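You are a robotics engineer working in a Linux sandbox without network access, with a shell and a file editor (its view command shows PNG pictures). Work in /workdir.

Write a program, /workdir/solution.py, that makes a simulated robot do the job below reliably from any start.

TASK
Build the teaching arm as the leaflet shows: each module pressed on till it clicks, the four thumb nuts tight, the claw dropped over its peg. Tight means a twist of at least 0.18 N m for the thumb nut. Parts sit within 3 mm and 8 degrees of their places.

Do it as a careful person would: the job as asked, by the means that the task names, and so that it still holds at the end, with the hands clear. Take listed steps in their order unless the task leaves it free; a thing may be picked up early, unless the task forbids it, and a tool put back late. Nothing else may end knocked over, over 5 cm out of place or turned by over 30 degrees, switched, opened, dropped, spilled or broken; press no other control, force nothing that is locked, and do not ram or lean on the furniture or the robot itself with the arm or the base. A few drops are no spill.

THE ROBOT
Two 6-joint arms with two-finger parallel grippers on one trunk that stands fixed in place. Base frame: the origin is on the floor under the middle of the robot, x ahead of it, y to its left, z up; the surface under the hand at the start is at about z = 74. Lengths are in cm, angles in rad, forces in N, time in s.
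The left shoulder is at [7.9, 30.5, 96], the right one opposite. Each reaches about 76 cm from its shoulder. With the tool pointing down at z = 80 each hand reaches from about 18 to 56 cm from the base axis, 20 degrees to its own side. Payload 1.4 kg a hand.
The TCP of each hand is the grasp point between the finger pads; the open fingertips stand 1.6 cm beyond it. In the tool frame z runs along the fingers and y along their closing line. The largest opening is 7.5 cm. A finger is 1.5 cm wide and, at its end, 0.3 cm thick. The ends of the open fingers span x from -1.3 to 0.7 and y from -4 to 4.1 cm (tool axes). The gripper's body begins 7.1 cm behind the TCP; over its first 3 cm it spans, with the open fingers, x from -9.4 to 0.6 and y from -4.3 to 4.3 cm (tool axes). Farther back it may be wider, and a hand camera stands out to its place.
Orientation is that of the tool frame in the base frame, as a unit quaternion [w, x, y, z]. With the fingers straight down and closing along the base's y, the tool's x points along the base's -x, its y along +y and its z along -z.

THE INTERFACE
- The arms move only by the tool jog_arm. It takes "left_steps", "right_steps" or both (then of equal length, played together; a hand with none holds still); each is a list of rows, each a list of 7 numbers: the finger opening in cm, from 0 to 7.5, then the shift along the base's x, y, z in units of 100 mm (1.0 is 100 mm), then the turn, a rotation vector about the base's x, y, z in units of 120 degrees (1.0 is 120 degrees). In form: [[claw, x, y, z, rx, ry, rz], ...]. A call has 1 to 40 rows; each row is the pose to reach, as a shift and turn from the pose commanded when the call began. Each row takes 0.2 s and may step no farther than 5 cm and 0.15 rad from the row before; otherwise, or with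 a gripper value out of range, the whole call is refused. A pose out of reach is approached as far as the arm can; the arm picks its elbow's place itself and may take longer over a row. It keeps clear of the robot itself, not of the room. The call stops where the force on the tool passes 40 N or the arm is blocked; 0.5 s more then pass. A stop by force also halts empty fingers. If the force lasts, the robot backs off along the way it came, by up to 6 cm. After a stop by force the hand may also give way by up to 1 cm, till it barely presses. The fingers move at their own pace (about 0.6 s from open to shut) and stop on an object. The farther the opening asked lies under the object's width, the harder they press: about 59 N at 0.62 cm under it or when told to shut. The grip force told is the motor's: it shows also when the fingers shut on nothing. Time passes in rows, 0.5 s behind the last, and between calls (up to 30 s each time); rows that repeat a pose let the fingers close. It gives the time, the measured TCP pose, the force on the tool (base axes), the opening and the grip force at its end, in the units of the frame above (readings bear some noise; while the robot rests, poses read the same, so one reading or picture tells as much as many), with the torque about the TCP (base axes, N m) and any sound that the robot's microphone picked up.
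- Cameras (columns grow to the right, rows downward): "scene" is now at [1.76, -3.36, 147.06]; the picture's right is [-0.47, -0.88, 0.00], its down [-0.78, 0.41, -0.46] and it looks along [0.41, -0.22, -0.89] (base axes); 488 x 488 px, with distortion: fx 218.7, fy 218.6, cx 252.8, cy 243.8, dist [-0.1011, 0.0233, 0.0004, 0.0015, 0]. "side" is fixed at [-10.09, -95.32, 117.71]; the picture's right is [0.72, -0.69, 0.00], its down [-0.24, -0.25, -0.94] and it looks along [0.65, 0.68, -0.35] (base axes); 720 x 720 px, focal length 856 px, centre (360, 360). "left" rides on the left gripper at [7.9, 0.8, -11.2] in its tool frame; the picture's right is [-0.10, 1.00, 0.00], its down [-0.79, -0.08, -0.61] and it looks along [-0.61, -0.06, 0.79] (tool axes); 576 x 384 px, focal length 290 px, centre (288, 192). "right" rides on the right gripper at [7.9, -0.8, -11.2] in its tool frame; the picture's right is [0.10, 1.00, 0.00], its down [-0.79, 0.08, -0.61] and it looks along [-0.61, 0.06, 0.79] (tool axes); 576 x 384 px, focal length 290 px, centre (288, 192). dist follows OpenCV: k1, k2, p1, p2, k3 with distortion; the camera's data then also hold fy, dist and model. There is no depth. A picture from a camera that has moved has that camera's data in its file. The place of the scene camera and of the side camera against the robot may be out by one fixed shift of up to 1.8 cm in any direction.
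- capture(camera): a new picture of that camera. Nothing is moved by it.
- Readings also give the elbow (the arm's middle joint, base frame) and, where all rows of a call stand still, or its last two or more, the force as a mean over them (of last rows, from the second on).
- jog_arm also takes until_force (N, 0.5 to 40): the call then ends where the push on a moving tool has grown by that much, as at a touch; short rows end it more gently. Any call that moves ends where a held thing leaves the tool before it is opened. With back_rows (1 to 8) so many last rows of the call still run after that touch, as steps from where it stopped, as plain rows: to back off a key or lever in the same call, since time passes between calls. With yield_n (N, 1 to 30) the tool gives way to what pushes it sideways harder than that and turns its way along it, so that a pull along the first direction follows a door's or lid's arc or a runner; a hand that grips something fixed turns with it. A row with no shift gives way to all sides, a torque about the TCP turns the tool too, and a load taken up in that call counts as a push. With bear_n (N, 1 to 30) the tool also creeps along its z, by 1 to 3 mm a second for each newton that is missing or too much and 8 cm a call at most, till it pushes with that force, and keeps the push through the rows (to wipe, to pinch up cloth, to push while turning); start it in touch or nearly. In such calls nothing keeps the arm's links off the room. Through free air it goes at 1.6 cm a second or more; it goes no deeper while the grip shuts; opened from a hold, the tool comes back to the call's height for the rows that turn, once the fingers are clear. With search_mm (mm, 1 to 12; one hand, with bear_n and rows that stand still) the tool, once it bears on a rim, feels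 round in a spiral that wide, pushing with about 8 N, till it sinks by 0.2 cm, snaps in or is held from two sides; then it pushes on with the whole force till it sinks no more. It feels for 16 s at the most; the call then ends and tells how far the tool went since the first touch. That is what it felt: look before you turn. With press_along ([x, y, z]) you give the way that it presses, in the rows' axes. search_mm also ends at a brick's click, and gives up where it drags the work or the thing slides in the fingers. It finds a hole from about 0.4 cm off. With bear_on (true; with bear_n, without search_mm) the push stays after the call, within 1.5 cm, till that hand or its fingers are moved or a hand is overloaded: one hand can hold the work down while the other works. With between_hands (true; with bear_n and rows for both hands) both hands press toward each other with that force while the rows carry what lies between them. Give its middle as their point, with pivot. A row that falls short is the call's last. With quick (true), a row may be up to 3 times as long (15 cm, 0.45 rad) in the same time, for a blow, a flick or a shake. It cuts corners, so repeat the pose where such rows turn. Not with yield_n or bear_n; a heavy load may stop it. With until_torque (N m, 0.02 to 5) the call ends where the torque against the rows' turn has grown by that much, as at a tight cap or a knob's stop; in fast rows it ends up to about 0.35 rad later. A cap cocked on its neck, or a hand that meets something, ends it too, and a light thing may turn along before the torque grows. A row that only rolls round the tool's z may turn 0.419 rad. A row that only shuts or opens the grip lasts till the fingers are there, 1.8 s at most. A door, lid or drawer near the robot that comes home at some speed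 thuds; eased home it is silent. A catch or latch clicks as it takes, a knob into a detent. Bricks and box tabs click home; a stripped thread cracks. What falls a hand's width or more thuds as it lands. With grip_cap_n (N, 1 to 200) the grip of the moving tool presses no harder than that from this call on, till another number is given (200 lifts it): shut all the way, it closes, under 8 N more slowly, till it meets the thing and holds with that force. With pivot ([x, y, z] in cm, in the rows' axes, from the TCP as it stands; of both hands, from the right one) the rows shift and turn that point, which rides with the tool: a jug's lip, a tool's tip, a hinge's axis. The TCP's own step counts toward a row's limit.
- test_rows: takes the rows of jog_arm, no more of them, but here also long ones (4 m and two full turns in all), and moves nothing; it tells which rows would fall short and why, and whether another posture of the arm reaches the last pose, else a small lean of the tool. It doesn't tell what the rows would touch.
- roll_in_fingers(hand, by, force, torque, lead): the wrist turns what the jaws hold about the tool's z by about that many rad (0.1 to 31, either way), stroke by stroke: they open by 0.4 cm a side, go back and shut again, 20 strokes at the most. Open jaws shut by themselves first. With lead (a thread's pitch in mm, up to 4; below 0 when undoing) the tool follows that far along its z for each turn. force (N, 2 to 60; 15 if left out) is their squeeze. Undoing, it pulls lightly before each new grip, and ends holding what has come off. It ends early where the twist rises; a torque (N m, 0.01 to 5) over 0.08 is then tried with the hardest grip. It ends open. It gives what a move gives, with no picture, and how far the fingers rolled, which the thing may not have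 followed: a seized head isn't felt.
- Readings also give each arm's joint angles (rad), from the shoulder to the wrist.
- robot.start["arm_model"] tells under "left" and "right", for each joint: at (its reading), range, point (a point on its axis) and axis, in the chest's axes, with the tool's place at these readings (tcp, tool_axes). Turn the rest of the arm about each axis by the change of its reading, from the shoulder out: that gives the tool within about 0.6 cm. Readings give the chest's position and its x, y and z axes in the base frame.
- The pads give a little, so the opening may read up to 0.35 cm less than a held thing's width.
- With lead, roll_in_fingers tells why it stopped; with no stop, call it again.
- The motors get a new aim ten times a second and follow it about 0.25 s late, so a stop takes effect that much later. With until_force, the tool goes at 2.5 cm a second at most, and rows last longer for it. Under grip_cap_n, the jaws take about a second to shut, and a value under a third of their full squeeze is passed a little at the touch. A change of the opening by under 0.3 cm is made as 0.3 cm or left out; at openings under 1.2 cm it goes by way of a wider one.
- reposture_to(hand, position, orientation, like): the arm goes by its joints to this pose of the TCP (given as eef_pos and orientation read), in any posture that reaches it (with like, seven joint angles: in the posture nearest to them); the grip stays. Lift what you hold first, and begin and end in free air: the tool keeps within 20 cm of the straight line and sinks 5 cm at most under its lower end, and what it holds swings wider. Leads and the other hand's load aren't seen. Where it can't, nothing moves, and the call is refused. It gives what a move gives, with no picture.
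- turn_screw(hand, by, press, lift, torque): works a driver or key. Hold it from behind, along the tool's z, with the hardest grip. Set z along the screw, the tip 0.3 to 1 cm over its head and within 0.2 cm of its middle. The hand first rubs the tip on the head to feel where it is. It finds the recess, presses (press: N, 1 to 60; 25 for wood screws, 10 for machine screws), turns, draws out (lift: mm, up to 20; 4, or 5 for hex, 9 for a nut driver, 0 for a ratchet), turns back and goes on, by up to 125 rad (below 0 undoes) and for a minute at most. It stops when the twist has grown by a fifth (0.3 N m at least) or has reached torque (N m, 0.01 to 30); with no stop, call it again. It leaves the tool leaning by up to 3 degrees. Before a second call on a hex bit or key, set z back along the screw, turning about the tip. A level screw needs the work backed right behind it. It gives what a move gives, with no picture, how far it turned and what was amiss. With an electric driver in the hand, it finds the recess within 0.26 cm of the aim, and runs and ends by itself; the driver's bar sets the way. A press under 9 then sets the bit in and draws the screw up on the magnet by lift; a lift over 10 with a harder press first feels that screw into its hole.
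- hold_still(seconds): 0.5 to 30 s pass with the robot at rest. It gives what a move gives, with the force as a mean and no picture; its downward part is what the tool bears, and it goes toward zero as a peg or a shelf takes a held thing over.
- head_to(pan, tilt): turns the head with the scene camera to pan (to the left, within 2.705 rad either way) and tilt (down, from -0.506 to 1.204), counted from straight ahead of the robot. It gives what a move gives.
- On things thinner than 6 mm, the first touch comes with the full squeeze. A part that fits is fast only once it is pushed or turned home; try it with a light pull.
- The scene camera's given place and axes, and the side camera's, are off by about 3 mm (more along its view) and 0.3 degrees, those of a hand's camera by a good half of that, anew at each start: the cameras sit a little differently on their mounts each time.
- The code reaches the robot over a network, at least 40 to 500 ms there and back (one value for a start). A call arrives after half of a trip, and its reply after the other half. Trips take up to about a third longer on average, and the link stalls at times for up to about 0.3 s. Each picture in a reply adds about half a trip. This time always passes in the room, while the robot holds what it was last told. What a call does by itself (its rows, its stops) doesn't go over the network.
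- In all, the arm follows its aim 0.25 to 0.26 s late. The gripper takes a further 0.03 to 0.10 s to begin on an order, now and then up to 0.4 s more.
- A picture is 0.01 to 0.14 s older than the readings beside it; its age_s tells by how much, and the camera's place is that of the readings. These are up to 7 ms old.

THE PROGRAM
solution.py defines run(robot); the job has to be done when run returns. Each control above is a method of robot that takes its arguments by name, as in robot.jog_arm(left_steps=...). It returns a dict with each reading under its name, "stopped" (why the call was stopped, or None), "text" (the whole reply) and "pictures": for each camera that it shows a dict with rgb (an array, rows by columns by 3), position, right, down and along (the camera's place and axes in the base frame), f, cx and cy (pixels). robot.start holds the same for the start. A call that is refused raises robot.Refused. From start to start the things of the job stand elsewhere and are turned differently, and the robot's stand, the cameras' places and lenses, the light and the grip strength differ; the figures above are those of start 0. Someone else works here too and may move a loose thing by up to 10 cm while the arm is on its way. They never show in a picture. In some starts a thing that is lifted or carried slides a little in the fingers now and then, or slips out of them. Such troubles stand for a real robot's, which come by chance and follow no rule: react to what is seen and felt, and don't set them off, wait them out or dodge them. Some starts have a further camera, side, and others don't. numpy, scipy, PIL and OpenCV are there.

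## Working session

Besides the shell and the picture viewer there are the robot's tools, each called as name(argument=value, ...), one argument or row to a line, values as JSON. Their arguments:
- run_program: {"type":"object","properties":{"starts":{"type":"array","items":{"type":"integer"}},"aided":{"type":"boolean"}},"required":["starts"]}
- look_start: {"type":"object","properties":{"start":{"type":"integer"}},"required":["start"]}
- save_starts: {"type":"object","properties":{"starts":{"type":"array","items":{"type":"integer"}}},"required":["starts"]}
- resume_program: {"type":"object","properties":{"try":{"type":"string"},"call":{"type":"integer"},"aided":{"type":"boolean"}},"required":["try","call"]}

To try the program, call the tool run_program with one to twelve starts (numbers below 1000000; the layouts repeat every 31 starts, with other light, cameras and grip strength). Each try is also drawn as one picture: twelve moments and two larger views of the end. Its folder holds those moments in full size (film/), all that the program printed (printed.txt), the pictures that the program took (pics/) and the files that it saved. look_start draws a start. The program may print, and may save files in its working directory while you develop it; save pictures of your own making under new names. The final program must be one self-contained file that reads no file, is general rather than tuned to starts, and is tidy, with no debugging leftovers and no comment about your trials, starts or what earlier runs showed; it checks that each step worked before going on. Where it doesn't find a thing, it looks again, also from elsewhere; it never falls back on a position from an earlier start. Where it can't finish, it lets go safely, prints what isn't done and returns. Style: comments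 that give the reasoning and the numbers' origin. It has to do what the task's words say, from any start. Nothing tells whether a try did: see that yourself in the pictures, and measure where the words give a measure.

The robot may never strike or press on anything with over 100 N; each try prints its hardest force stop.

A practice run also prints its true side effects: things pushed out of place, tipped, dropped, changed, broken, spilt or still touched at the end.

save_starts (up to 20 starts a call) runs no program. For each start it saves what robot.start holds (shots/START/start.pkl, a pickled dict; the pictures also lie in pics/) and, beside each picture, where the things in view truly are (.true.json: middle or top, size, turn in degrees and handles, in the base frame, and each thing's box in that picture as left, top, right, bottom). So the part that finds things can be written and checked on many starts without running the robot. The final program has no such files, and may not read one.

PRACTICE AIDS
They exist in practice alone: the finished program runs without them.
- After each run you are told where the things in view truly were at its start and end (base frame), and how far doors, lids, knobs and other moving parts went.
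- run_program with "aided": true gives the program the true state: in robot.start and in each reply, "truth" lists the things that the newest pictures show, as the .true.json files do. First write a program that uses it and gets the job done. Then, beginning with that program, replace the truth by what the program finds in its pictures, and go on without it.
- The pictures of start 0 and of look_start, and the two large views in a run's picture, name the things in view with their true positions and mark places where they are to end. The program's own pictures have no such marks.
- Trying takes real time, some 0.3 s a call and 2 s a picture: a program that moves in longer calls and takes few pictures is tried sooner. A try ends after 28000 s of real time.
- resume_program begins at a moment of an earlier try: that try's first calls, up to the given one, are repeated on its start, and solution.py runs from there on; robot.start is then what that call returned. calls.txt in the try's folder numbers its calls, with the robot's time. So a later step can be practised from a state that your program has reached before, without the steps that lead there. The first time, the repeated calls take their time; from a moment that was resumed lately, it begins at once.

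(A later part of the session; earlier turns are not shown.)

```bash
cd /workdir; cat src/e_arm.py src/a_geometry.py
```

```text
# ---------------------------------------------------------------- the arms

JOINTS = [0, 1, 3, 4, 5, 6]                 # the third of the seven readings is a dummy
DOWN = np.diag([-1., 1., -1.])              # the tool pointing down, closing along y
WIDEST = 7.5
ROW_UNITS = np.array([10.] * 3 + [120 * DEG] * 3)

# A finger's sections along the tool's z: (z, x from, x to, thickness), from the hand pictures.
FINGER_SECTIONS = [(1.65, -.8, .25, .28), (-1., -2.8, .5, .72), (-5., -5.6, .4, 2.55),
                   (-7.1, -7.5, .4, 2.7)]


def finger_section(side, z, x0, x1, thickness):
    return [(x, side * y, z) for x in (x0, x1) for y in (0, thickness)]


FINGERS = {side: [Wedge(finger_section(side, *a), finger_section(side, *b))
                  for a, b in zip(FINGER_SECTIONS, FINGER_SECTIONS[1:])] for side in SIDES}
PALM = Shape([box(FINGER, (-9.4, .6), 13., (-9., -6.))])


def tool_axes(heading, tilt):
    """Fingers down, then swung by tilt about their closing line toward the heading."""
    return about(2, heading) @ about(1, -np.asarray(tilt, float)) @ DOWN


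class Setback(Exception):
    """A step went wrong in a way that a fresh attempt may mend; blame: by the way it was tried."""

    def __init__(self, reason, blame=True):
        super().__init__(reason)
        self.blame = blame


class Arm:
    """Kinematics and reading errors of one arm, and the moves that it makes.

    Joint angles are kept in one convention for both arms: swing, shoulder, elbow, wrist pitch,
    wrist yaw and roll, the last two being zero with the tool in the arm's plane.
    """

    # The readings' errors: six joint offsets, the sag of four joints under weight, and a shift.
    ERROR_SPREAD = [.035] * 6 + [.035] * 4 + [.5] * 3
    # What that model leaves over, and the joint travel (rad) after which it is a new draw.
    SLACK, SLACK_TRAVEL = np.array([.07] * 3 + [.25 * DEG] * 3), .6
    # Friction makes each joint stop about this far short of its command.
    STICTION = np.array([.1, .17, .17, .5, .33, .33]) * DEG
    # N m per rad between a joint's command and the link that it drives.
    STIFFNESS = np.array([300., 300., 300., 20., 20., 20.])
    # This near to straight, the elbow may turn only so far a row: if it goes faster, the hand is
    # up to 3 cm from where it reads for a second or two.
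    STRETCHED, STRETCHED_STEP = .48, 1.6 * DEG

    def __init__(self, robot, side, kalman):
        self.robot, self.side, self.kalman = robot, side, kalman
        model = robot.start['arm_model'][side]
        chest = np.array(robot.start['chest position'])
        points, axes = np.array(model['point'])[JOINTS] + chest, np.array(model['axis'])[JOINTS]
        tool = pose(chest + model['tcp'], nearest_rotation(np.array(model['tool_axes']).T))
        outward = unit((points[1] - points[0]) * [1, 1, 0])
        self.signs = np.sign([axes[0, 2], 1, 1, 1, -axes[4] @ outward, axes[5] @ tool[:3, 2]])
        self.zero = np.array([0, 0, 0, 0, np.pi / 2, 0])
        limits = self.signs * (np.array(model['range'])[JOINTS].T - self.zero)
        self.limits = np.sort(limits, 0)
        q = self.signs * (np.array(model['at'])[JOINTS] - self.zero)
        # Links as complex numbers (up + i outward), each for a joint angle of zero.
        wrist = points[4] + axes[4] * ((points[5] - points[4]) @ axes[4])
        chain = np.vstack([points[:4], wrist])
        self.links = (np.diff(chain @ UP + 1j * chain @ outward)
                      * np.exp(-1j * np.r_[0, np.cumsum(q[1:4])]))
        self.foot, self.grip_offset = points[0], (tool[:3, 3] - wrist) @ tool[:3, :3]

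        self.q, self.aim = q, q
        self.opening = self.gap = WIDEST
        self.errors = np.zeros(len(self.ERROR_SPREAD))
        kalman.enrol(self, self.ERROR_SPREAD)
        self.tool = Frame(kalman, self, np.eye(4), self.SLACK)
        self.table_tint = np.zeros(3, 'f4')
        view = View(robot.start['pictures'][side], self.table_tint)
        self.reported_mount = inv(tool) @ view.reported
        self.camera = Frame(kalman, self.tool, self.reported_mount, [.15] * 3 + [.3 * DEG] * 3)
        self.held, self.clicks = None, 0
        self.drag, self.offset = np.zeros(6), np.zeros(6)

    # ---- kinematics

    def skeleton(self, q):
        """Tool poses, and the places of foot, shoulder, elbow, wrist and wrist centre."""
        q = np.asarray(q)
        pitch = np.concatenate([0 * q[..., :1], np.cumsum(q[..., 1:4], -1)], -1)
        plane = np.cumsum(self.links * np.exp(1j * pitch), -1)
        plane = np.concatenate([0 * plane[..., :1], plane], -1)[..., None]
        swing = about(2, q[..., 0])
        joints = self.foot + plane.real * UP + plane.imag * swing[..., None, :, 0]
        R = (swing @ about(1, pitch[..., 3] - np.pi) @ about(0, -q[..., 4])
             @ about(2, -q[..., 5]) @ DOWN)
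        return pose(joints[..., 4, :] + R @ self.grip_offset, R), joints

    def forward(self, q):
        return self.skeleton(q)[0]

    def inverse(self, T):
        """Elbow-up joint angles for poses as the motors read them; NaN where out of reach."""
        wrist = T[..., :3, 3] - T[..., :3, :3] @ self.grip_offset - self.foot
        swing = np.arctan2(wrist[..., 1], wrist[..., 0])
        M = about(2, -swing) @ T[..., :3, :3] @ DOWN
        pitch = np.arctan2(M[..., 0, 2], M[..., 2, 2]) + np.pi
        yaw = np.arcsin(np.clip(M[..., 1, 2], -1, 1))
        roll = -np.arctan2(M[..., 1, 0], M[..., 1, 1])
        column, upper, fore, hand = self.links
        reach = (wrist[..., 2] + 1j * np.hypot(wrist[..., 0], wrist[..., 1])
                 - column - hand * np.exp(1j * pitch))
        cosine = (abs(reach) ** 2 - abs(upper) ** 2 - abs(fore) ** 2) / (2 * abs(upper * fore))
        elbow = np.arccos(np.where(abs(cosine) < 1, cosine, np.nan)) - np.angle(fore / upper)
        shoulder = np.angle(reach) - np.angle(upper + fore * np.exp(1j * elbow))
        return np.stack([swing, shoulder, elbow, pitch - shoulder - elbow, yaw, roll], -1)

    def room(self, q):
        """The least angle by which joints may still turn; the elbow ends just short of straight."""
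        room = np.minimum(q - self.limits[0], self.limits[1] - q).min(-1)
        return np.nan_to_num(np.minimum(room, .5 * (self.crook(q) - .06)), nan=-1.)

    def crook(self, q):
        """How far the elbow is from straight."""
        return q[..., 2] + np.angle(self.links[2] / self.links[1])

    def jacobian(self, q):
        T, joints = self.skeleton(q)
        swing = about(2, q[0])
        yaw_axis = -(swing @ about(1, q[1:4].sum() - np.pi))[:, 0]
        axes = np.array([UP, swing[:, 1], swing[:, 1], swing[:, 1], yaw_axis, T[:3, 2]])
        return np.vstack([np.cross(axes, T[:3, 3] - joints[[0, 1, 2, 3, 4, 4]]).T, axes.T])

    def sag(self, q):
        """The pattern of the weight's torque on the shoulder, elbow and two wrist joints."""
        T, joints = self.skeleton(q)
        hand = T[..., :3, :] @ [-4.4, 0, -14., 1]
        places = np.concatenate([joints, hand[..., None, :]], -2) @ about(2, q[..., 0])
        _, shoulder, elbow, wrist, _, hand = np.moveaxis(places[..., 0], -1, 0)
        sideways = (places[..., 5, 1] - places[..., 4, 1]) * -np.cos(q[..., 1:4].sum(-1))
        return np.stack([hand + elbow + .7 * wrist - 2.7 * shoulder,
                         hand + .7 * wrist - 1.7 * elbow, hand - wrist, sideways], -1) / 50

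    def bent(self, q):
        bent = q + self.errors[:6]
        bent[..., 1:5] += self.sag(q) * self.errors[6:10]
        return bent

    def true_pose(self, q):
        return pose(self.errors[10:]) @ self.forward(self.bent(np.asarray(q)))

    def joints_for(self, T):
        """The readings at which the tool truly has this pose."""
        bent = self.inverse(pose(-self.errors[10:]) @ T @ inv(self.tool.local))
        q = bent
        for _ in range(3):
            q = q + bent - self.bent(q)
        return q

    # ---- the filter's side

    @property
    def pose(self):
        return self.true_pose(self.q)

    def locate(self):
        slopes = np.zeros((6, len(self.kalman.cov)))
        J = self.jacobian(self.bent(self.q))
        slopes[:, self.index] = np.c_[J, J[:, 1:5] * self.sag(self.q), np.eye(6)[:, :3]]
        return self.pose, slopes

    def shift(self, step):
        self.errors = self.errors + step

    def unsettle(self, keep):
        self.kalman.fade(self.tool, keep, self.SLACK)
        self.tool.local = nudged(np.eye(4), keep * step_between(np.eye(4), self.tool.local))

    def arrive(self, T):
        """Takes in a new reading of the tool's pose."""
        q = self.inverse(T)
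        if np.isfinite(q).all():
            self.unsettle(.9 * np.exp(-np.abs(q - self.q).sum() / self.SLACK_TRAVEL))
            self.q = q

    def read(self, reply):
        q = self.signs * (np.array(reply[self.side + '_joint angles'])[JOINTS] - self.zero)
        self.arrive(pose(reply[self.side + '_eef_pos'], self.forward(q)[:3, :3]))
        self.gap, self.squeeze = reply[self.side + '_finger_gap'], reply[self.side + '_finger_force']
        self.force = np.array(reply[self.side + '_force'])
        self.torque = np.array(reply[self.side + '_ft_torque'])

    def listen(self, reply):
        heard = str(reply.get('heard'))
        self.clicks += 'snap' in heard or 'click' in heard
        if reply.get('heard') or reply.get('stopped'): log('   HEARD', heard, reply.get('stopped'))   #DEV
        return reply

    def capture(self):
        reply = self.listen(self.robot.capture(camera=self.side))
        view = View(reply['pictures'][self.side], self.table_tint)
        view.n = getattr(self.robot, 'n', 0)   #DEV
        self.recall(view)
        return view

    def recall(self, view):
        """Takes the arm to stand as it did for this picture."""
        self.arrive(view.reported @ inv(self.reported_mount))

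    def hand_items(self):
        T = self.tool.pose
        return [(wedge, T @ pose((0, side * self.gap / 2, 0)))
                for side in SIDES for wedge in FINGERS[side]] + [(PALM, T)]

    # ---- moving

    def jog(self, path, openings=None, quick=False):
        """Plays joint angles row by row; the rows count from the last command."""
        openings = np.broadcast_to(self.opening if openings is None else openings, len(path))
        stride = 13. if quick else 4.5
        rows = [(q, float(opening)) for a, b, opening in zip([self.aim, *path], path, openings)
                for q in self.between(a, b, stride)]
        for first in range(0, len(rows), 40):
            stretch, start = rows[first:first + 40], self.forward(self.aim)
            steps = [[opening, *(step_between(start, self.forward(q)) / ROW_UNITS).tolist()]
                     for q, opening in stretch]
            reply = self.listen(self.robot.jog_arm(**{self.side + '_steps': steps}, quick=quick))
            self.read(reply)
            self.aim, self.opening = stretch[-1]
            if reply['stopped']:
                # A stop sets the command to the reading.
                self.aim, self.offset = self.q, np.zeros(6)
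                raise Setback(reply['stopped'])

    def between(self, start, end, stride):
        """Joint angles from start (left out) to end, the tool making at most this stride."""
        poses = self.forward(np.linspace(start, end, 5))
        steps = np.array([step_between(a, b) for a, b in zip(poses, poses[1:])])
        count = 4 * max(np.linalg.norm(steps[:, :3], axis=1).max() / stride,
                        np.linalg.norm(steps[:, 3:], axis=1).max() / (.032 * stride))
        if min(self.crook(start), self.crook(end)) < self.STRETCHED:
            count = max(count, abs(end[2] - start[2]) / self.STRETCHED_STEP)
        return list(np.linspace(start, end, max(1, int(np.ceil(count))) + 1)[1:])

    def line(self, waypoints, stride, start=None):
        """Tool poses along straight lines through the waypoints."""
        poses = [self.tool.pose if start is None else start]
        for T in waypoints:
            origin, step = poses[-1], step_between(poses[-1], T)
            count = int(max(np.linalg.norm(step[:3]) / stride, np.linalg.norm(step[3:]) / .09)) + 1
            poses += [nudged(origin, step * (k + 1) / count) for k in range(count)]
        return poses[1:]

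    def rows_for(self, poses, friction=1.):
        """Commands that lead the tool through the poses, allowing for each joint's friction."""
        path = self.joints_for(np.array(poses))
        if not np.isfinite(path).all():
            raise Setback('the arm cannot reach that far')
        rows, most = [], friction * self.STICTION
        for before, q in zip(np.vstack([self.q, path]), path):
            self.drag = np.clip(self.drag + 4 * (q - before), -most, most)
            rows.append(q + self.drag + self.offset)
        return rows

    def give(self, force, point):
        """How far beyond its place each joint is to be sent to push with this force at a point.

        The wrist is far softer than the arm, so a command that merely lies below a tilted tool
        would push along the fingers and shove the work aside.
        """
        lever = point - self.tool.pose[:3, 3]
        return self.jacobian(self.q).T @ np.r_[force, np.cross(lever, force)] / 100 / self.STIFFNESS

    def steer(self, *waypoints, stride=1., free=True, friction=1.):
        """Straight moves; where they end free of any touch, they show what commands are off by."""
        rows = self.rows_for(self.line(waypoints, stride), friction)
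        self.jog(rows + rows[-1:])
        if free:
            self.offset = self.aim - self.q - self.drag
import collections
import functools
import itertools

import cv2
import numpy as np
from scipy.spatial import ConvexHull

DEG = np.pi / 180
UP = np.array([0., 0., 1.])
TABLE_Z = 74.0


# ---------------------------------------------------------------- geometry

def unit(v):
    return v / (np.linalg.norm(v, axis=-1, keepdims=True) + 1e-12)


def cross_matrix(v):
    return np.array([[0, -v[2], v[1]], [v[2], 0, -v[0]], [-v[1], v[0], 0]])


def turn(vector):
    return cv2.Rodrigues(np.array(vector, float))[0]


def turn_of(rotation):
    return cv2.Rodrigues(np.ascontiguousarray(rotation, float))[0].ravel()


def about(axis, angle):
    """Rotations about one coordinate axis, for an angle or an array of them."""
    i, j = (axis + 1) % 3, (axis + 2) % 3
    R = np.zeros(np.shape(angle) + (3, 3))
    R[..., axis, axis] = 1
    R[..., i, i] = R[..., j, j] = np.cos(angle)
    R[..., j, i] = np.sin(angle)
    R[..., i, j] = -np.sin(angle)
    return R


def pose(place=(0, 0, 0), R=None, yaw=0.):
    """A 4 x 4 pose; places and rotations may be stacked."""
    R = about(2, yaw) if R is None else R
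    T = np.zeros(np.broadcast_shapes(np.shape(place)[:-1], R.shape[:-2]) + (4, 4))
    T[..., :3, :3], T[..., :3, 3], T[..., 3, 3] = R, place, 1
    return T


def inv(T):
    return np.linalg.inv(T)


def move(T, points):
    return np.asarray(points, float) @ T[:3, :3].T + T[:3, 3]


def move_each(poses, points):
    return points @ poses[:, :3, :3].transpose(0, 2, 1) + poses[:, None, :3, 3]


def nudged(T, step):
    """T shifted by step[:3] and turned about its own origin by step[3:] (outer axes)."""
    return pose(T[:3, 3] + step[:3], turn(step[3:]) @ T[:3, :3])


def step_between(A, B):
    return np.r_[B[:3, 3] - A[:3, 3], turn_of(B[:3, :3] @ A[:3, :3].T)]


def raised(T, height):
    return pose(UP * height) @ T


def yaw_of(T):
    return np.arctan2(T[1, 0], T[0, 0])


def lean_of(T):
    return np.arccos(np.clip(T[2, 2], -1, 1))


def on_table(T):
    """The level pose on the table that lies under T."""
    return pose((*T[:2, 3], TABLE_Z), yaw=yaw_of(T))


def nearest_rotation(M):
    U, _, V = np.linalg.svd(M)
    return U @ V


# ---------------------------------------------------------------- solids

(ANY, TABLE, BLACK, SLATE, GREY, WHITE, ORANGE, GOLD, GREEN, RED, BLUE, ALU, STEEL,
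 MIRROR, FINGER) = range(15)
CUBE = np.array(list(itertools.product((-1., 1.), repeat=3)))
SIDES = (-1, 1)


def span(middle, length):
    return middle - length / 2, middle + length / 2


def box(colour, x, y, z, yaw=0.):
    """Each extent is a (from, to) pair, or a length that is centred on the origin."""
    ends = np.array([span(0, e) if np.isscalar(e) else e for e in (x, y, z)], float)
    return ends.mean(1), (ends[:, 1] - ends[:, 0]) / 2, about(2, yaw), False, colour


def rod(colour, diameter, x, y, z):
    """A cylinder along the axis whose extent is a (from, to) pair."""
    axis = [np.isscalar(e) for e in (x, y, z)].index(False)
    start, end = (x, y, z)[axis]
    half = np.array([diameter, diameter, abs(end - start)]) / 2
    middle = np.array([np.mean(e) for e in (x, y, z)])
    return middle, half, np.roll(np.eye(3), axis + 1, 0), True, colour


class Shape:
    """A union of coloured boxes and cylinders."""

    def __init__(self, solids):
        self.solids = solids
        self.centre, self.half, self.axes, self.round, self.colour = map(np.array, zip(*solids))
        corners = CUBE * self.half[:, None] @ self.axes.transpose(0, 2, 1) + self.centre[:, None]
        self.low, self.high = corners.min((0, 1)), corners.max((0, 1))
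        self.middle = (self.low + self.high) / 2
        self.radius = np.linalg.norm(self.high - self.low) / 2
        self._skin = None

    def placed(self, T):
        return [(move(T, c), h, T[:3, :3] @ R, *rest) for c, h, R, *rest in self.solids]

    def distance(self, points):
        """Signed distance of the points from the surface."""
        local = (points - self.centre[:, None]) @ self.axes
        radial = np.linalg.norm(local[self.round, :, :2], axis=2)
        local[self.round, :, 0] = radial
        local[self.round, :, 1] = 0
        beyond = np.abs(local) - self.half[:, None]
        return (np.linalg.norm(np.maximum(beyond, 0), axis=2) + np.minimum(beyond.max(2), 0)).min(0)

    def cast(self, eye, rays):
        """Ray parameter, colour and normal at the first hit of each ray."""
        o = np.einsum('mji,mj->mi', self.axes, eye - self.centre)[:, :, None].astype('f4')
        d = (self.axes.transpose(0, 2, 1) @ rays.T).astype('f4') + 1e-9
        half = self.half[:, :, None].astype('f4')
        middle, width = -o / d, np.abs(half / d)
        near, far = middle - width, middle + width
        r = self.round
        if r.any():
            a = d[r, 0] ** 2 + d[r, 1] ** 2
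            b = -(o[r, 0] * d[r, 0] + o[r, 1] * d[r, 1]) / a
            c = (half[r, 0] ** 2 - (o[r, 0] + b * d[r, 0]) ** 2 - (o[r, 1] + b * d[r, 1]) ** 2) / a
            root = np.sign(c) * np.sqrt(np.abs(c))
            near[r, 0] = near[r, 1] = b - root
            far[r, 0] = far[r, 1] = b + root
        t = near.max(1)
        t[(t > far.min(1)) | (t < 0)] = np.inf
        solid, ray = t.argmin(0), np.arange(len(rays))
        t, face = t[solid, ray], near[solid, :, ray].argmax(1)
        normal = np.zeros((len(rays), 3))
        normal[ray, face] = -np.sign(d[solid, face, ray])
        wall = r[solid] & (face < 2) & np.isfinite(t)
        s = solid[wall]
        normal[wall, :2] = unit(o[s, :2, 0] + t[wall, None] * d[s, :2, ray[wall]])
        return t, self.colour[solid], np.einsum('nij,nj->ni', self.axes[solid], normal)

    def outline(self, eye, spacing):
        """Points and directions along the edges and rims that face the eye."""
        points, directions = [], []
        for centre, half, axes, is_round, _ in self.solids:
            e = axes.T @ (eye - centre)
            found, lines = [], []
            if is_round:
                count = max(8, int(2 * np.pi * half[0] / spacing))
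                ring = about(2, np.arange(count) * 2 * np.pi / count)
                for end in SIDES:
                    seen = (end * e[2] > half[2]) | (ring[:, :, 0] @ e > half[0])
                    if half[2] > .03 or end * e[2] > 0:
                        found.append((ring[seen, :, 0] + end * UP, ring[seen, :, 1]))
                off_axis = np.hypot(e[0], e[1])
                if off_axis > 1.05 * half[0]:
                    for side in SIDES:
                        angle = np.arctan2(e[1], e[0]) + side * np.arccos(half[0] / off_axis)
                        lines.append((2, about(2, angle)[:, 0]))
            else:
                for axis, a, b in itertools.product(range(3), SIDES, SIDES):
                    i, j = (axis + 1) % 3, (axis + 2) % 3
                    doubled = (half[i] < .03 and a * e[i] < 0) or (half[j] < .03 and b * e[j] < 0)
                    if (a * e[i] > half[i] or b * e[j] > half[j]) and not doubled:
                        lines.append((axis, np.roll([0., a, b], axis)))
            for axis, through in lines:
                count = int(2 * half[axis] / spacing + .5)
                along = np.tile(np.eye(3)[axis], (count, 1))
                found.append((through + along * (2 * np.arange(count)[:, None] + 1 - count)
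                              / max(count, 1), along))
            for spots, along in found:
                points.append(centre + spots * half @ axes.T)
                directions.append(along @ axes.T)
        return np.vstack(points), np.vstack(directions)

    def skin(self):
        """Points on the outer surface: places, normals, colours and the area of each."""
        if self._skin is None:
            spacing = .16 * self.radius ** .85
            patches = []
            for centre, half, axes, is_round, colour in self.solids:
                ticks = [np.linspace(-1, 1, n) * (h - .08) if n > 1 else np.zeros(1)
                         for h, n in zip(half, (2 * half / spacing + 1).astype(int))]
                faces = []
                for axis, side in itertools.product([2] if is_round else range(3), SIDES):
                    grid = [[side * half[i]] if i == axis else ticks[i] for i in range(3)]
                    spots = np.array(list(itertools.product(*grid)))
                    area = 4 * half.prod() / half[axis] / len(spots)
                    if is_round:
                        spots = spots[np.hypot(spots[:, 0], spots[:, 1]) < half[0]]
                    faces.append((spots, side * np.eye(3)[axis], area))
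                count = max(6, 3 * len(ticks[0])) if is_round else 0
                for out in about(2, np.arange(count) * 2 * np.pi / max(count, 1))[:, :, 0]:
                    faces.append((out * half[0] + np.outer(ticks[2], UP), out,
                                  4 * np.pi * half[0] * half[2] / count / len(ticks[2])))
                for spots, normal, area in faces:
                    patches += [(centre + axes @ s, axes @ normal, colour, area) for s in spots]
            places, normals, colours, areas = map(np.array, zip(*patches))
            outer = self.distance(places + .05 * normals) > .03
            self._skin = places[outer], normals[outer], colours[outer], areas[outer]
        return self._skin


class Wedge:
    """A stretch of a finger: the convex hull of two rectangular sections."""

    def __init__(self, first, second):
        self.ends = np.array([first, second], float)
        corners = self.ends.reshape(-1, 3)
        self.planes = np.unique(ConvexHull(corners).equations.round(6), axis=0)
        self.middle = corners.mean(0)
        self.radius = np.linalg.norm(corners - self.middle, axis=1).max()

    def cast(self, eye, rays):
        slope = rays @ self.planes[:, :3].T + 1e-12
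        t = -(self.planes[:, :3] @ eye + self.planes[:, 3]) / slope
        near = np.where(slope < 0, t, -np.inf)
        face, far = near.argmax(1), np.where(slope > 0, t, np.inf).min(1)
        t = near.max(1)
        t[(t > far) | (t < 0)] = np.inf
        return t, np.full(len(rays), FINGER), self.planes[face, :3]


def cast(items, rays, table):
    """Depth, colour, normal and item index that each ray meets (all in camera axes)."""
    depth = (table[:3, 2] @ table[:3, 3]) / (rays @ table[:3, 2] + 1e-12)
    depth[depth < 0] = np.inf
    colour = np.where(depth < 200, TABLE, ANY)
    normal = np.tile(table[:3, 2], (len(rays), 1))
    item = np.full(len(rays), -1)
    heading = unit(rays)
    for k, (shape, T) in enumerate(items):
        middle = move(T, shape.middle)
        along = heading @ middle
        near = (middle @ middle - along ** 2 < shape.radius ** 2) & (along > -shape.radius)
        if near.any():
            i = np.flatnonzero(near)
            t, c, n = shape.cast(-T[:3, 3] @ T[:3, :3], rays[i] @ T[:3, :3])
            hit = np.isfinite(t) & (t < depth[i] + 1e-3)
            i = i[hit]
            depth[i], colour[i], normal[i], item[i] = t[hit], c[hit], n[hit] @ T[:3, :3].T, k
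    return depth, colour, normal, item
```

```bash
cd /workdir; cat src/g_plan.py src/b_shapes.py
```

```text
# ---------------------------------------------------------------- keeping clear

def finger_points():
    sections = np.array(FINGER_SECTIONS)[::-1]
    points = []
    for z in (1.65, 1.1, .5, -.2, -1, -1.9, -2.9, -4, -5, -6, -7.1):
        x0, x1, thickness = (np.interp(z, sections[:, 0], sections[:, k]) for k in (1, 2, 3))
        count = int(np.ceil((x1 - x0) / (.7 - .12 * z))) + 1
        points += [(x, y, z) for x in np.linspace(x0, x1, count) for y in (0, thickness)]
    return np.array(points)


FINGER_POINTS = finger_points()
# Balls (x, y, z, radius) around the gripper's body, the wrist, the camera and its strut.
HAND_BALLS = np.array([(x, y, -8.8, 1.8) for x in (-7.8, -4.4, -1.) for y in (-2.8, 0, 2.8)]
                      + [(-4.4, 0, z, 3.8) for z in (-11.5, -15, -19)]
                      + [(x, 0, -13., 1.2) for x in (1, 3.5)]
                      + [(x, y, z, 1.75) for x, z in ((6.3, -13.3), (8.2, -12.3)) for y in (-1, 1)])
PLATFORM = Shape([box(ANY, (-12, 15.5), 90., (82, 92))])       # what the arms are bolted to


def clearance(world, arm, qs, opening, ignore=(), floor=TABLE_Z):
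    """The free space around the arm and its load at each set of joint angles, less a margin."""
    qs = np.atleast_2d(qs)
    local = np.vstack([(FINGER_POINTS + [0, opening / 2, 0]) * [1, side, 1] for side in SIDES]
                      + [HAND_BALLS[:, :3]])
    radii = np.r_[np.zeros(2 * len(FINGER_POINTS)), HAND_BALLS[:, 3]]
    radii = radii + .04 * np.linalg.norm(local - [0, 0, 1.], axis=1)
    if arm.held:
        skin = move(arm.held.local, arm.held.shape.skin()[0][::4])
        local, radii = np.vstack([local, skin]), np.r_[radii, np.full(len(skin), .1)]
    points = move_each(arm.true_pose(qs) @ arm.tool.local, local)
    joints = arm.skeleton(arm.bent(qs))[1]
    links = np.array([[1, 0, 0], [.5, .5, 0], [.25, .75, 0], [0, 1, 0], [0, 0, 1]]) @ joints[:, 2:]
    points, radii = np.concatenate([points, links], 1), np.r_[radii, np.full(5, 6.)]
    free = points[..., 2] - floor
    obstacles = [(t.shape, t.pose) for t in world.known(ignore) if t is not arm.held]
    for shape, T in obstacles + [(PLATFORM, np.eye(4))]:
        inside = (points - T[:3, 3]) @ T[:3, :3]
        near = np.maximum(shape.low - inside, inside - shape.high).max(-1) < radii + 4
        if near.any():
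            free[near] = np.minimum(free[near], shape.distance(inside[near]))
    return np.minimum((free - radii).min(1), 4)


def lifted(arm, q, level):
    """Joint angles with the tool raised to this level, drawn in where the reach needs it."""
    T = arm.true_pose(q)
    inward = unit((arm.foot - T[:3, 3]) * [1, 1, 0])
    shifts = np.outer(np.arange(0, 25, 1.5), inward) + UP * max(0, level - T[2, 3])
    options = arm.joints_for(pose(shifts) @ T @ arm.tool.local)
    return options[np.argmax(arm.room(options) > min(.08, arm.room(q) - .01))]


def travel(world, arm, goal, opening=None):
    """Moves to joint angles by the lowest of a few routes that keeps well clear of everything."""
    opening = arm.opening if opening is None else opening
    width = arm.gap if arm.held else max(opening, arm.gap)
    if not np.isfinite(goal).all():
        raise Setback('the arm cannot reach that far')
    heights = arm.true_pose([arm.q, goal])[:, 2, 3]
    routes = [[arm.q, goal]] + [[arm.q, lifted(arm, arm.q, level), lifted(arm, goal, level), goal]
                                for level in heights.min() + np.array([3, 6, 9, 13, 17, 22, 28])]
    best = None
    for route in routes:
        if not np.isfinite(route).all():
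            continue
        path = np.array([route[0]] + [q for a, b in zip(route, route[1:])
                                      for q in arm.between(a, b, 1.2)])
        # Loose parts may have been moved unseen, so the way also stays above the tallest.
        free = clearance(world, arm, path, width, floor=TABLE_Z + 4.5)
        hops = np.linalg.norm(np.diff(arm.true_pose(path)[:, :3, 3], axis=0), axis=1)
        run = np.r_[0, np.cumsum(hops)]
        # The ends may be tight, but the way has to open out from them.
        wanted = np.minimum(2.5, np.minimum(free[0] + .15 * run, free[-1] + .15 * (run[-1] - run)))
        shortfall = (wanted - free).max()
        if best is None or shortfall < best[0] - .1:
            best = shortfall, path, free
        if shortfall < .3:
            break
    shortfall, path, free = best
    if free.min() < min(0, free[0], free[-1]) - .1:
        raise Setback('there is no clear way')
    # The arm trails its aim and cuts corners, so it goes slowly where there is little room.
    rows, k = [], 0
    while k < len(path) - 1:
        k = min(k + int(np.clip(free[max(0, k - 3):k + 5].min(), 1, 3.5)), len(path) - 1)
        rows.append(path[k])
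    arm.jog(rows + rows[-1:], opening)
    # At rest in free air the command lies within a few millimetres of the reading.
    reading = arm.forward(arm.q)
    limit = spread6(.4, .4, 1.5, 1.5)
    lag = np.clip(step_between(reading, arm.forward(arm.aim)), -limit, limit)
    arm.aim = arm.inverse(nudged(reading, lag))
    arm.drag = np.clip(4 * (goal - path[max(0, len(path) - 5)]), -arm.STICTION, arm.STICTION)
    arm.offset = arm.aim - arm.q - arm.drag


def vantage(world, arm, spot, height=23., swing=0.):
    """Joint angles that show the hand camera a spot, a little short of where the fingers hide it.

    The tool is that high above the table and heads away from the shoulder, turned by swing.
    """
    way = (spot - arm.foot)[:2]
    for rise, tilt in itertools.product((0, 6), (0, 10, 20, 30, -10, -20, 40)):
        R = tool_axes(np.arctan2(way[1], way[0]) + swing, tilt * DEG)
        eye, sight = R @ arm.camera.local[:3, 3], R @ about(1, -28 * DEG) @ UP
        length = (TABLE_Z + height + rise + eye[2] - spot[2]) / -sight[2]
        q = arm.joints_for(pose(spot - length * sight - eye, R))
        if arm.room(q) > .1 and clearance(world, arm, q, WIDEST)[0] > 2:
            return q
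    return None


# ---------------------------------------------------------------- choosing grips

PAD = np.array([-.4, 0, .9])        # the middle of a fingertip's pad, in the tool frame
FIRST_TURN = -50 * DEG              # what a nut is turned by before it is let go

# The closing direction in degrees (None: any), the place and width between the pads, the least
# height of the fingertips, the best height of the pads and the top of the faces that they press,
# all in the part's frame; last, what speaks against the hold.
Hold = collections.namedtuple('Hold', 'closing x y width floor best top cost', defaults=[0.])
# Who takes a part how, how it is turned on arrival, and how far the fingers open at each end.
Plan = collections.namedtuple('Plan', 'cost arm grip spin opening release')


class Part:
    """How a part goes on: onto what, where, how deep it slides in, and how it can be held."""

    def __init__(self, name, host, place, depth, clicks, holds):
        self.name, self.host, self.seat, self.depth = name, host, pose(place), depth
        self.kind, self.clicks = name.rstrip(' 1234'), clicks
        self.holds = [Hold(*hold) for hold in holds]


# In the leaflet's order. A depth is the height of the wall, peg or stud that the part goes over.
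PARTS = [
    Part('board', 'base', (6.79, 3.02, 1.4), .5, True,
         [(0, 0, 0, 5.6, .65, 0, 1.35), (90, 0, 0, 4., .65, 0, 1.35, .4)]),
    Part('battery', 'base', (6.79, -3.79, 1.4), .5, False,
         [(0, 0, 0, 5.6, .7, 0, 1.8), (90, 0, 0, 3., .7, 0, 1.8, .4)]),
    Part('servo', 'base', (-4.21, 0, 1.4), .5, True,
         [(0, 0, 0, 4., .9, 2.2, 3.5), (90, 0, 0, 2., .9, 2.2, 3.5, .4)]),
    Part('radio', 'board', (1.39, 0, 1.7), .64, True,
         [(0, 0, 0, 1.4, .3, 0, 1.9), (90, 0, 0, 2.4, .3, 0, 1.9, .4)]),
    *[Part(f'spacer {n + 1}', 'base', (x, y, 1.4), 5., False, [(None, 0, 0, 1.4, 1., 2.6, 3.8)])
      for n, (x, y) in enumerate(STUDS)],
    # On its stand the fingertips can reach below the deck; on the table they have to touch that.
    Part('deck', 'base', (-4.2, 0, 5.2), 1.2, False,
         [hold for floor, cost in ((-.6, 0), (0, .5)) for hold in
          [(90, 0, 0, 5.2, floor, 0, .54, cost)] + [(0, x, y, 2.2, floor, 0, .54, cost + .4)
                                                    for x in (-4.5, 4.5) for y in (-3.8, 3.8)]]),
    *[Part(f'nut {n + 1}', 'base', (x, y, 5.8), .58, False, [(None, 0, 0, 2.5, .25, 0, 1.2)])
      for n, (x, y) in enumerate(STUDS)],
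    Part('disc', 'servo', (0, 0, 4.42), .82, True, [(None, 0, 0, 5.2, .25, 0, 1.3)]),
    Part('shoulder', 'disc', (0, 0, 1.3), .88, True,
         [(0, 0, 0, 4.2, .5, 1.8, 3.35), (90, 0, 0, 2.85, .5, 2.1, 3., .4)]),
    Part('upper', 'shoulder', (0, 0, 3.4), .88, True,
         [(0, 0, 0, 3., .3, 1., 5.75), (90, 0, 0, 3., .5, 2.5, 5.75)]),
    Part('elbow', 'upper', (0, 0, 5.8), .88, True,
         [(0, 0, 0, 3.2, .4, 1.5, 2.65), (90, 0, 0, 2.45, .4, 1.7, 2.3, .4)]),
    Part('forearm', 'elbow', (0, 0, 2.7), .88, True,
         [(90, .3, 0, 2.4, .25, 0, 1.75), (0, 0, 0, 1.36, 1.8, 0, 2.6, .4)]),
    Part('head', 'forearm', (0, 0, 1.75), .88, True,
         [(90, 0, 0, 2.6, .3, 1.3, 2.35), (0, .24, 0, 2.7, .4, 1.6, 2.2, .4)]),
    Part('claw', 'forearm', (7.5, 0, .45), .88, False,
         [(90, -.2, 0, 3.35, .3, 0, 2.), (0, 0, 0, 3., 1.25, 0, 2., .4)]),
]


class Grip:
    """One way to hold a part: the tool's pose in the part's frame, and the hold that it uses.

    The pads come to the hold's faces turned by skew, and find the part that much wider.
    """

    def __init__(self, shape, hold, heading, tilt, skew=0.):
        self.shape, self.hold, self.heading, self.tilt, self.skew = shape, hold, heading, tilt, skew
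        R = tool_axes(heading + skew, tilt)
        tips = ((np.array([[-.9, 0, 1.65], [.4, 0, 1.65]]) - PAD) @ R[2]).min()
        # Tilted far, the hand has to take hold higher up to keep its camera off the table.
        camera = ((HAND_BALLS[:, :3] - PAD) @ R[2] - HAND_BALLS[:, 3]).min()
        height = max(hold.best, hold.floor - tips, min(.9 - camera, hold.top - .75 - tips))
        self.centre = np.array([hold.x, hold.y, height])
        self.pose, self.width = pose(self.centre - R @ PAD, R), hold.width
        if skew:
            skin = shape.skin()[0] - self.centre
            near = (skin[:, 2] > tips) & (np.linalg.norm(skin[:, :2], axis=1) < hold.width / 2 + 1)
            self.width = max(hold.width, 2 * abs(skin[near] @ R[:, 1]).max() + .1)
        # The more the tool is tilted, the flatter the camera sees a joint and the more a push slides.
        self.cost = 2.5 * (tilt - 10 * DEG) ** 2 + hold.cost + 6 * abs(skew)

    @property
    def standoff(self):
        """How far the tool has to draw back for its fingertips to be 2 cm clear of the part."""
        distances = np.arange(4.5, 12, .5)
        tips = move(self.pose, np.outer(1.65 - distances, UP))
        return distances[np.argmax(self.shape.distance(tips) > 2)]


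def back(T, distance):
    """A tool's pose drawn back along its fingers."""
    return T @ pose(-UP * distance)


@functools.cache
def grips_of(part, fitting):
    """The grips for fitting a part, or those for merely moving it, which may be rougher."""
    grips = []
    for hold, tilt in itertools.product(part.holds, [*range(-20, 51, 5), 53, 55, 57]):
        round_hold = hold.closing is None
        rough = tilt > 50 and not (fitting or round_hold or part.kind == 'deck')
        grips += [Grip(SHAPES[part.kind], hold, heading * DEG, tilt * DEG, skew * DEG)
                  for heading in (range(0, 360, 15) if round_hold
                                  else (hold.closing + 90, hold.closing + 270))
                  for skew in (range(-36, 37, 9) if rough else [0])]
    costs = np.array([grip.cost for grip in grips]) * (1 if fitting else .3)
    return grips, np.array([grip.pose for grip in grips]), costs


def strain(arm, poses, rise):
    """How awkward it is to go straight up by rise from these tool poses; inf if impossible."""
    qs = np.array([arm.joints_for(raised(poses, height)) for height in (-.5, rise)])
    room = arm.room(qs).min(0)
    cost = (np.maximum(.3 - room, 0) * 6) ** 2 + .3 * np.nan_to_num(qs[0, ..., 4:] ** 2).sum(-1)
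    return np.where(room > .05, cost, np.inf)


def hand_room(world, arm, thing, poses, grip, rise, spares):
    """The widest of these extra openings with which the hand has room, and how much it has."""
    poses = [*poses, *(back(poses[-1], d) for d in (1.5, 3, 5)),
             *(raised(poses[0], h) for h in (rise / 2, rise))]
    qs = arm.joints_for(np.array(poses))
    if not np.isfinite(qs).all():
        return None, -1
    for spare in spares:
        opening = min(grip.width + spare, WIDEST)
        free = clearance(world, arm, qs, opening, ignore=[thing],
                         floor=TABLE_Z - .3 * (grip.hold.floor == 0)).min()
        if free > .05:
            break
    return opening, free


def plan_move(world, part, source, target, fitting, whim):
    """The easiest arm and grip for taking a part from one pose to another: a Plan, or None.

    whim(n) gives random costs, so that a fresh attempt does not repeat a grip that failed.
    """
    thing, (grips, poses, costs) = world[part.name], grips_of(part, fitting)
    rise = part.depth + 2 if fitting else 2.5
    ends = pose(yaw=np.array([0, FIRST_TURN] if fitting and part.kind == 'nut' else [0.]))
    # A part that is round all over may arrive turned any way.
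    spins = pose(yaw=np.arange(0, 360, 15 if part.kind in ('nut', 'spacer') else 360) * DEG)
    options = []
    for arm in world.arms:
        cost = strain(arm, source @ poses, 3.5) + costs + whim(len(grips))
        able = np.flatnonzero(np.isfinite(cost))
        for spin in spins if len(able) else []:
            there = strain(arm, (target @ spin @ ends)[:, None] @ poses[able], rise).mean(0)
            options += [(c, arm, grips[k], spin) for c, k in zip(cost[able] + there, able)
                        if np.isfinite(c)]
    best, checked = None, {}
    for cost, arm, grip, spin in sorted(options, key=lambda option: option[0])[:400]:
        if best and cost > best.cost:
            break
        if (arm, grip) not in checked:
            checked[arm, grip] = hand_room(world, arm, thing, [source @ grip.pose], grip, 3.5,
                                           (2.4, 1.6, 1.1))
        opening, free = checked[arm, grip]
        if free < 0:
            continue
        release, free_there = hand_room(world, arm, thing, target @ spin @ ends @ grip.pose, grip,
                                        rise, (1.4, .9))
        cost += .6 * (2.4 + grip.width - opening) + 3 * max(0, .2 - min(free, free_there))
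        if free_there > 0 and (not best or cost < best.cost):
            best = Plan(cost, arm, grip, spin, opening, release)
    return best


def free_spots(world, thing):
    """Level poses of a thing on bare table, before and beside the base."""
    y = world['base'].pose[1, 3]
    places = np.array([(x, y + dy, TABLE_Z) for x in range(33, 58, 4) for dy in range(-32, 33, 4)])
    free = np.min([t.shape.distance(move(inv(t.pose), places + UP))
                   for t in world.known(but=[thing])], 0)
    places = places[free > thing.shape.radius + 2]
    centred = pose(-thing.shape.middle * [1, 1, 0])
    return pose(places[:, None], yaw=np.arange(-180, 1, 30) * DEG).reshape(-1, 4, 4) @ centred


def plan_stopover(world, part, source, target, whim):
    """A spot on the table by way of which a part reaches its seat with ease.

    The hand takes a new grip there, or the other hand takes over. Returns the cost of the second
    move, the spot and the plan of the first move, or None.
    """
    spots = free_spots(world, world[part.name])
    legs = np.full((2, len(spots)), np.inf)
    for arm in world.arms:
        for leg, end, rise, fitting in ((legs[0], source, 3.5, False),
                                        (legs[1], target, part.depth + 2, True)):
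            _, poses, costs = grips_of(part, fitting)
            cost = strain(arm, end @ poses, rise) + costs
            best = [k for k in np.argsort(cost)[:14] if np.isfinite(cost[k])]
            if best and len(spots):
                through = strain(arm, spots[:, None] @ poses[best], 3.5) + cost[best]
                np.minimum(leg, through.min(1), out=leg)
    total = .5 * legs[0] + legs[1] + whim(len(spots))
    found = []
    for k in np.argsort(total)[:60:3]:
        first = np.isfinite(total[k]) and plan_move(world, part, source, spots[k], False, whim)
        second = first and plan_move(world, part, spots[k], target, True, whim)
        if second:
            found.append((second.cost + .2 * first.cost, spots[k], first))
        if len(found) == 3:
            break
    return min(found, key=lambda option: option[0], default=None)


class Swing:
    """How a hand swings about a nut's axis: clockwise from the first heading to the last.

    Upright, the hand reaches only the near studs; the farther it is tilted, the wider the circle
    that the wrist has to go round.
    """

    HOLD = Hold(None, 0, 0, 2.5, .35, 0, 0)         # with the fingertips well above the deck

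    def __init__(self, arm, tilt):
        self.arm, self.grip = arm, Grip(SHAPES['nut'], self.HOLD, 0, tilt)
        # The lagging joints cut that circle by about 2 mm at this many radians a row.
        self.stride = 18.5 * DEG * min(1, np.sqrt(.25 / np.sin(tilt)))
        self.first = self.last = 0.

    def at(self, place, heading):
        return pose(place, yaw=heading) @ self.grip.pose

    def lay_out(self, world, nut, place, opening, crook):
        """Finds the widest range with room for the hand and the elbow crooked at least so far."""
        way = place - self.arm.foot
        headings = np.arctan2(way[1], way[0]) + np.arange(100, -101, -5) * DEG
        qs = self.arm.joints_for(self.at(place, headings))
        able = (self.arm.room(qs) > .08) & (self.arm.crook(qs) > crook)
        if able.sum() > 6:
            able[able] = clearance(world, self.arm, qs[able], opening, ignore=[nut]) > 0
        runs = [list(run) for ok, run in itertools.groupby(range(len(able)), able.item) if ok]
        self.first, self.last = headings[max(runs, key=len, default=[0])][[0, -1]]
        return self.first - self.last > 29 * DEG

    def seconds(self):
        """The time for seven turns; a stroke loses some 15 degrees to lag, 1.6 s to the fingers."""
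        sweep = self.first - self.last
        return 14 * np.pi / (sweep - 15 * DEG) * (.4 * sweep / self.stride + 1.6)


def plan_swing(world, nut, place, opening, last_arm):
    """The swing that runs a nut down soonest, with a bent elbow and little tilt if it can."""
    for crook in (Arm.STRETCHED + .05, .35, 0):
        swings = [Swing(arm, tilt * DEG) for arm in world.arms for tilt in range(5, 56, 5)]
        swings = [swing for swing in swings if swing.lay_out(world, nut, place, opening, crook)]
        if swings:
            return min(swings, key=lambda swing: swing.seconds() + 60 * swing.grip.tilt
                       + 12 * (swing.arm is not last_arm))
    raise Setback('no hand has room to turn it')


# ---------------------------------------------------------------- the kit's shapes
# Sizes are in cm, measured in hand-camera pictures of the kit. Each shape has its origin in the
# middle of its underside (under its socket, if it has one) and its x along the base's when fitted.

BASE_TOP, TRAY_TOP, STAND_TOP = 1.385, .8, 1.4
STUDS = [(x, y) for y in (3.6, -3.6) for x in (-8.7, .3)]       # those far from the robot first
LEAFLET_SLOPE = 1.08


def seat_wall(x, y, length, width):
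    """The low white wall around a module's seat on the base."""
    thick, z = .29, (BASE_TOP, 1.87)
    return ([box(WHITE, span(x, length), span(y + s * (width - thick) / 2, thick), z) for s in SIDES]
            + [box(WHITE, span(x + s * (length - thick) / 2, thick), span(y, width), z) for s in SIDES])


def claw_link(side, start, end):
    dx, dy = np.subtract(end, start)
    x, y = np.add(start, end) / 2
    return box(GREY, span(x, np.hypot(dx, dy)), span(side * y, .59), (.02, 1.13),
               side * np.arctan2(dy, dx))


SHAPES = {kind: Shape(solids) for kind, solids in {
    'base': [box(SLATE, 21.76, 13., (.77, BASE_TOP)),
             *[rod(STEEL, .56, x, y, (BASE_TOP, 5.6)) for x, y in STUDS],
             *[rod(ALU, .56, x, y, (5.6, 6.38)) for x, y in STUDS],
             *seat_wall(-4.21, 0, 4.65, 2.67), *seat_wall(6.79, -3.79, 6.29, 3.69),
             *seat_wall(6.79, 3.02, 6.27, 4.67),
             *[rod(BLACK, 3.17, a * 9.48, b * 5.08, (0, .15)) for a in SIDES for b in SIDES]],
    'battery': [box(BLUE, 5.52, 2.93, (0, 1.78))],
    'board': [box(BLACK, 5.48, 3.91, (0, 1.35)), box(GREEN, 5.28, 3.7, (1.35, 1.44)),
              box(WHITE, span(1.39, 1.38), 2.37, (1.44, 1.71)),
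              box(GOLD, span(1.39, .43), 1.55, (1.71, 2.34)),
              box(BLACK, span(-1.28, 1.36), span(-.08, 1.36), (1.44, 1.56)),
              box(WHITE, span(-1.31, 2.2), span(1.4, .59), (1.44, 1.62))],
    'radio': [box(RED, 1.35, 2.34, (0, 1.93)), box(ALU, .83, 1.66, (1.93, 1.97))],
    'servo': [box(BLACK, 3.92, 1.93, (0, 1.11)), box(STEEL, 3.92, 1.93, (1.11, 2.29)),
              box(BLACK, 3.92, 1.93, (2.29, 3.5)), rod(WHITE, 1.48, 0, 0, (3.5, 4.42)),
              box(GOLD, .97, .55, (4.42, 5.22))],
    'spacer': [rod(MIRROR, 1.39, 0, 0, (0, 3.77)), rod(BLACK, .63, 0, 0, (-.01, 3.78))],
    'nut': [rod(GOLD, 2.58, 0, 0, (0, 1.235)), rod(ANY, .6, 0, 0, (-.01, 1.245))],
    'deck': [box(ORANGE, 11.08, 5.2, (0, .54)),
             *[box(ORANGE, span(s * 4.5, 2.18), 9.37, (0, .54)) for s in SIDES],
             *[rod(ANY, .68, a * 4.5, b * 3.6, (.53, .55)) for a in SIDES for b in SIDES],
             rod(ANY, 1.59, 0, 0, (.53, .55))],
    'disc': [rod(WHITE, 5.18, 0, 0, (0, 1.27)), box(GREY, 1.34, .79, (1.27, 2.16))],
    'shoulder': [box(ORANGE, 4.2, 2.4, (0, .79)), box(BLACK, 4.15, 2.34, (.79, 3.35)),
                 box(GREY, 1.36, .83, (3.35, 4.24)), rod(WHITE, 2.01, 0, (-1.4, 1.4), 2.08)],
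    'upper': [*[box(ORANGE, 2.96, span(s * 1.33, .3), (0, 5.75)) for s in SIDES],
              box(SLATE, 2.74, 2.36, (0, 1.35)), box(GREY, 2.74, 2.36, (4.98, 5.75)),
              box(GREY, 1.34, .84, (5.75, 6.63)),
              *[rod(ANY, 1.05, 0, span(s * 1.33, .32), z) for s in SIDES for z in (2.28, 3.99)]],
    'elbow': [box(BLACK, 3.15, 1.94, (0, 2.66)), box(GREY, 1.36, .83, (2.66, 3.54)),
              rod(WHITE, 1.5, 0, (-1.19, 1.19), 1.68)],
    'forearm': [box(ORANGE, 2.76, 2.38, (0, 1.74)), box(ORANGE, (1.38, 8.94), 1.93, (0, .45)),
                *[box(ORANGE, (1.38, 5.77), span(s * 1.05, .28), (0, 1.74)) for s in SIDES],
                box(GREY, 1.32, .81, (1.74, 2.63)), box(GREY, span(7.49, 1.36), .81, (.45, 1.34))],
    'head': [box(WHITE, 2.18, 2.57, (0, 2.35)), rod(BLACK, 1.25, (1.09, 1.57), 0, 1.57)],
    'claw': [box(BLACK, 2.95, 3.31, (0, 1.97)),
             *[rod(WHITE, 1.39, .49, s * .8, (1.97, 2.19)) for s in SIDES],
             *[claw_link(s, (1.39, 1.31), (3.65, 2.28)) for s in SIDES],
             *[claw_link(s, (3.65, 2.28), (6., 1.41)) for s in SIDES]],
    'tray': [box(WHITE, 19.98, 9.95, (0, .7))],
    'stand': [box(WHITE, 10.35, 7.89, (0, .34)),
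              *[box(WHITE, span(s * 4.5, .8), 7.89, (0, STAND_TOP - .05)) for s in SIDES]],
    'leaflet': [box(WHITE, (.5, 16.), 42., (0, .2)),
                *Shape([box(WHITE, (0, 30.), 41.5, (-.4, 0)), box(ANY, (.8, 29.2), 39.9, (0, .02))])
                .placed(pose((0, 0, .3), about(1, -LEAFLET_SLOPE)))],
}.items()}
# The middle of the disc's top, which is all that tells how it is turned.
DISC_TOP = Shape([box(GREY, 1.34, .79, (1.27, 2.16)), box(WHITE, 2.4, 2.4, (1.2, 1.27))])
```

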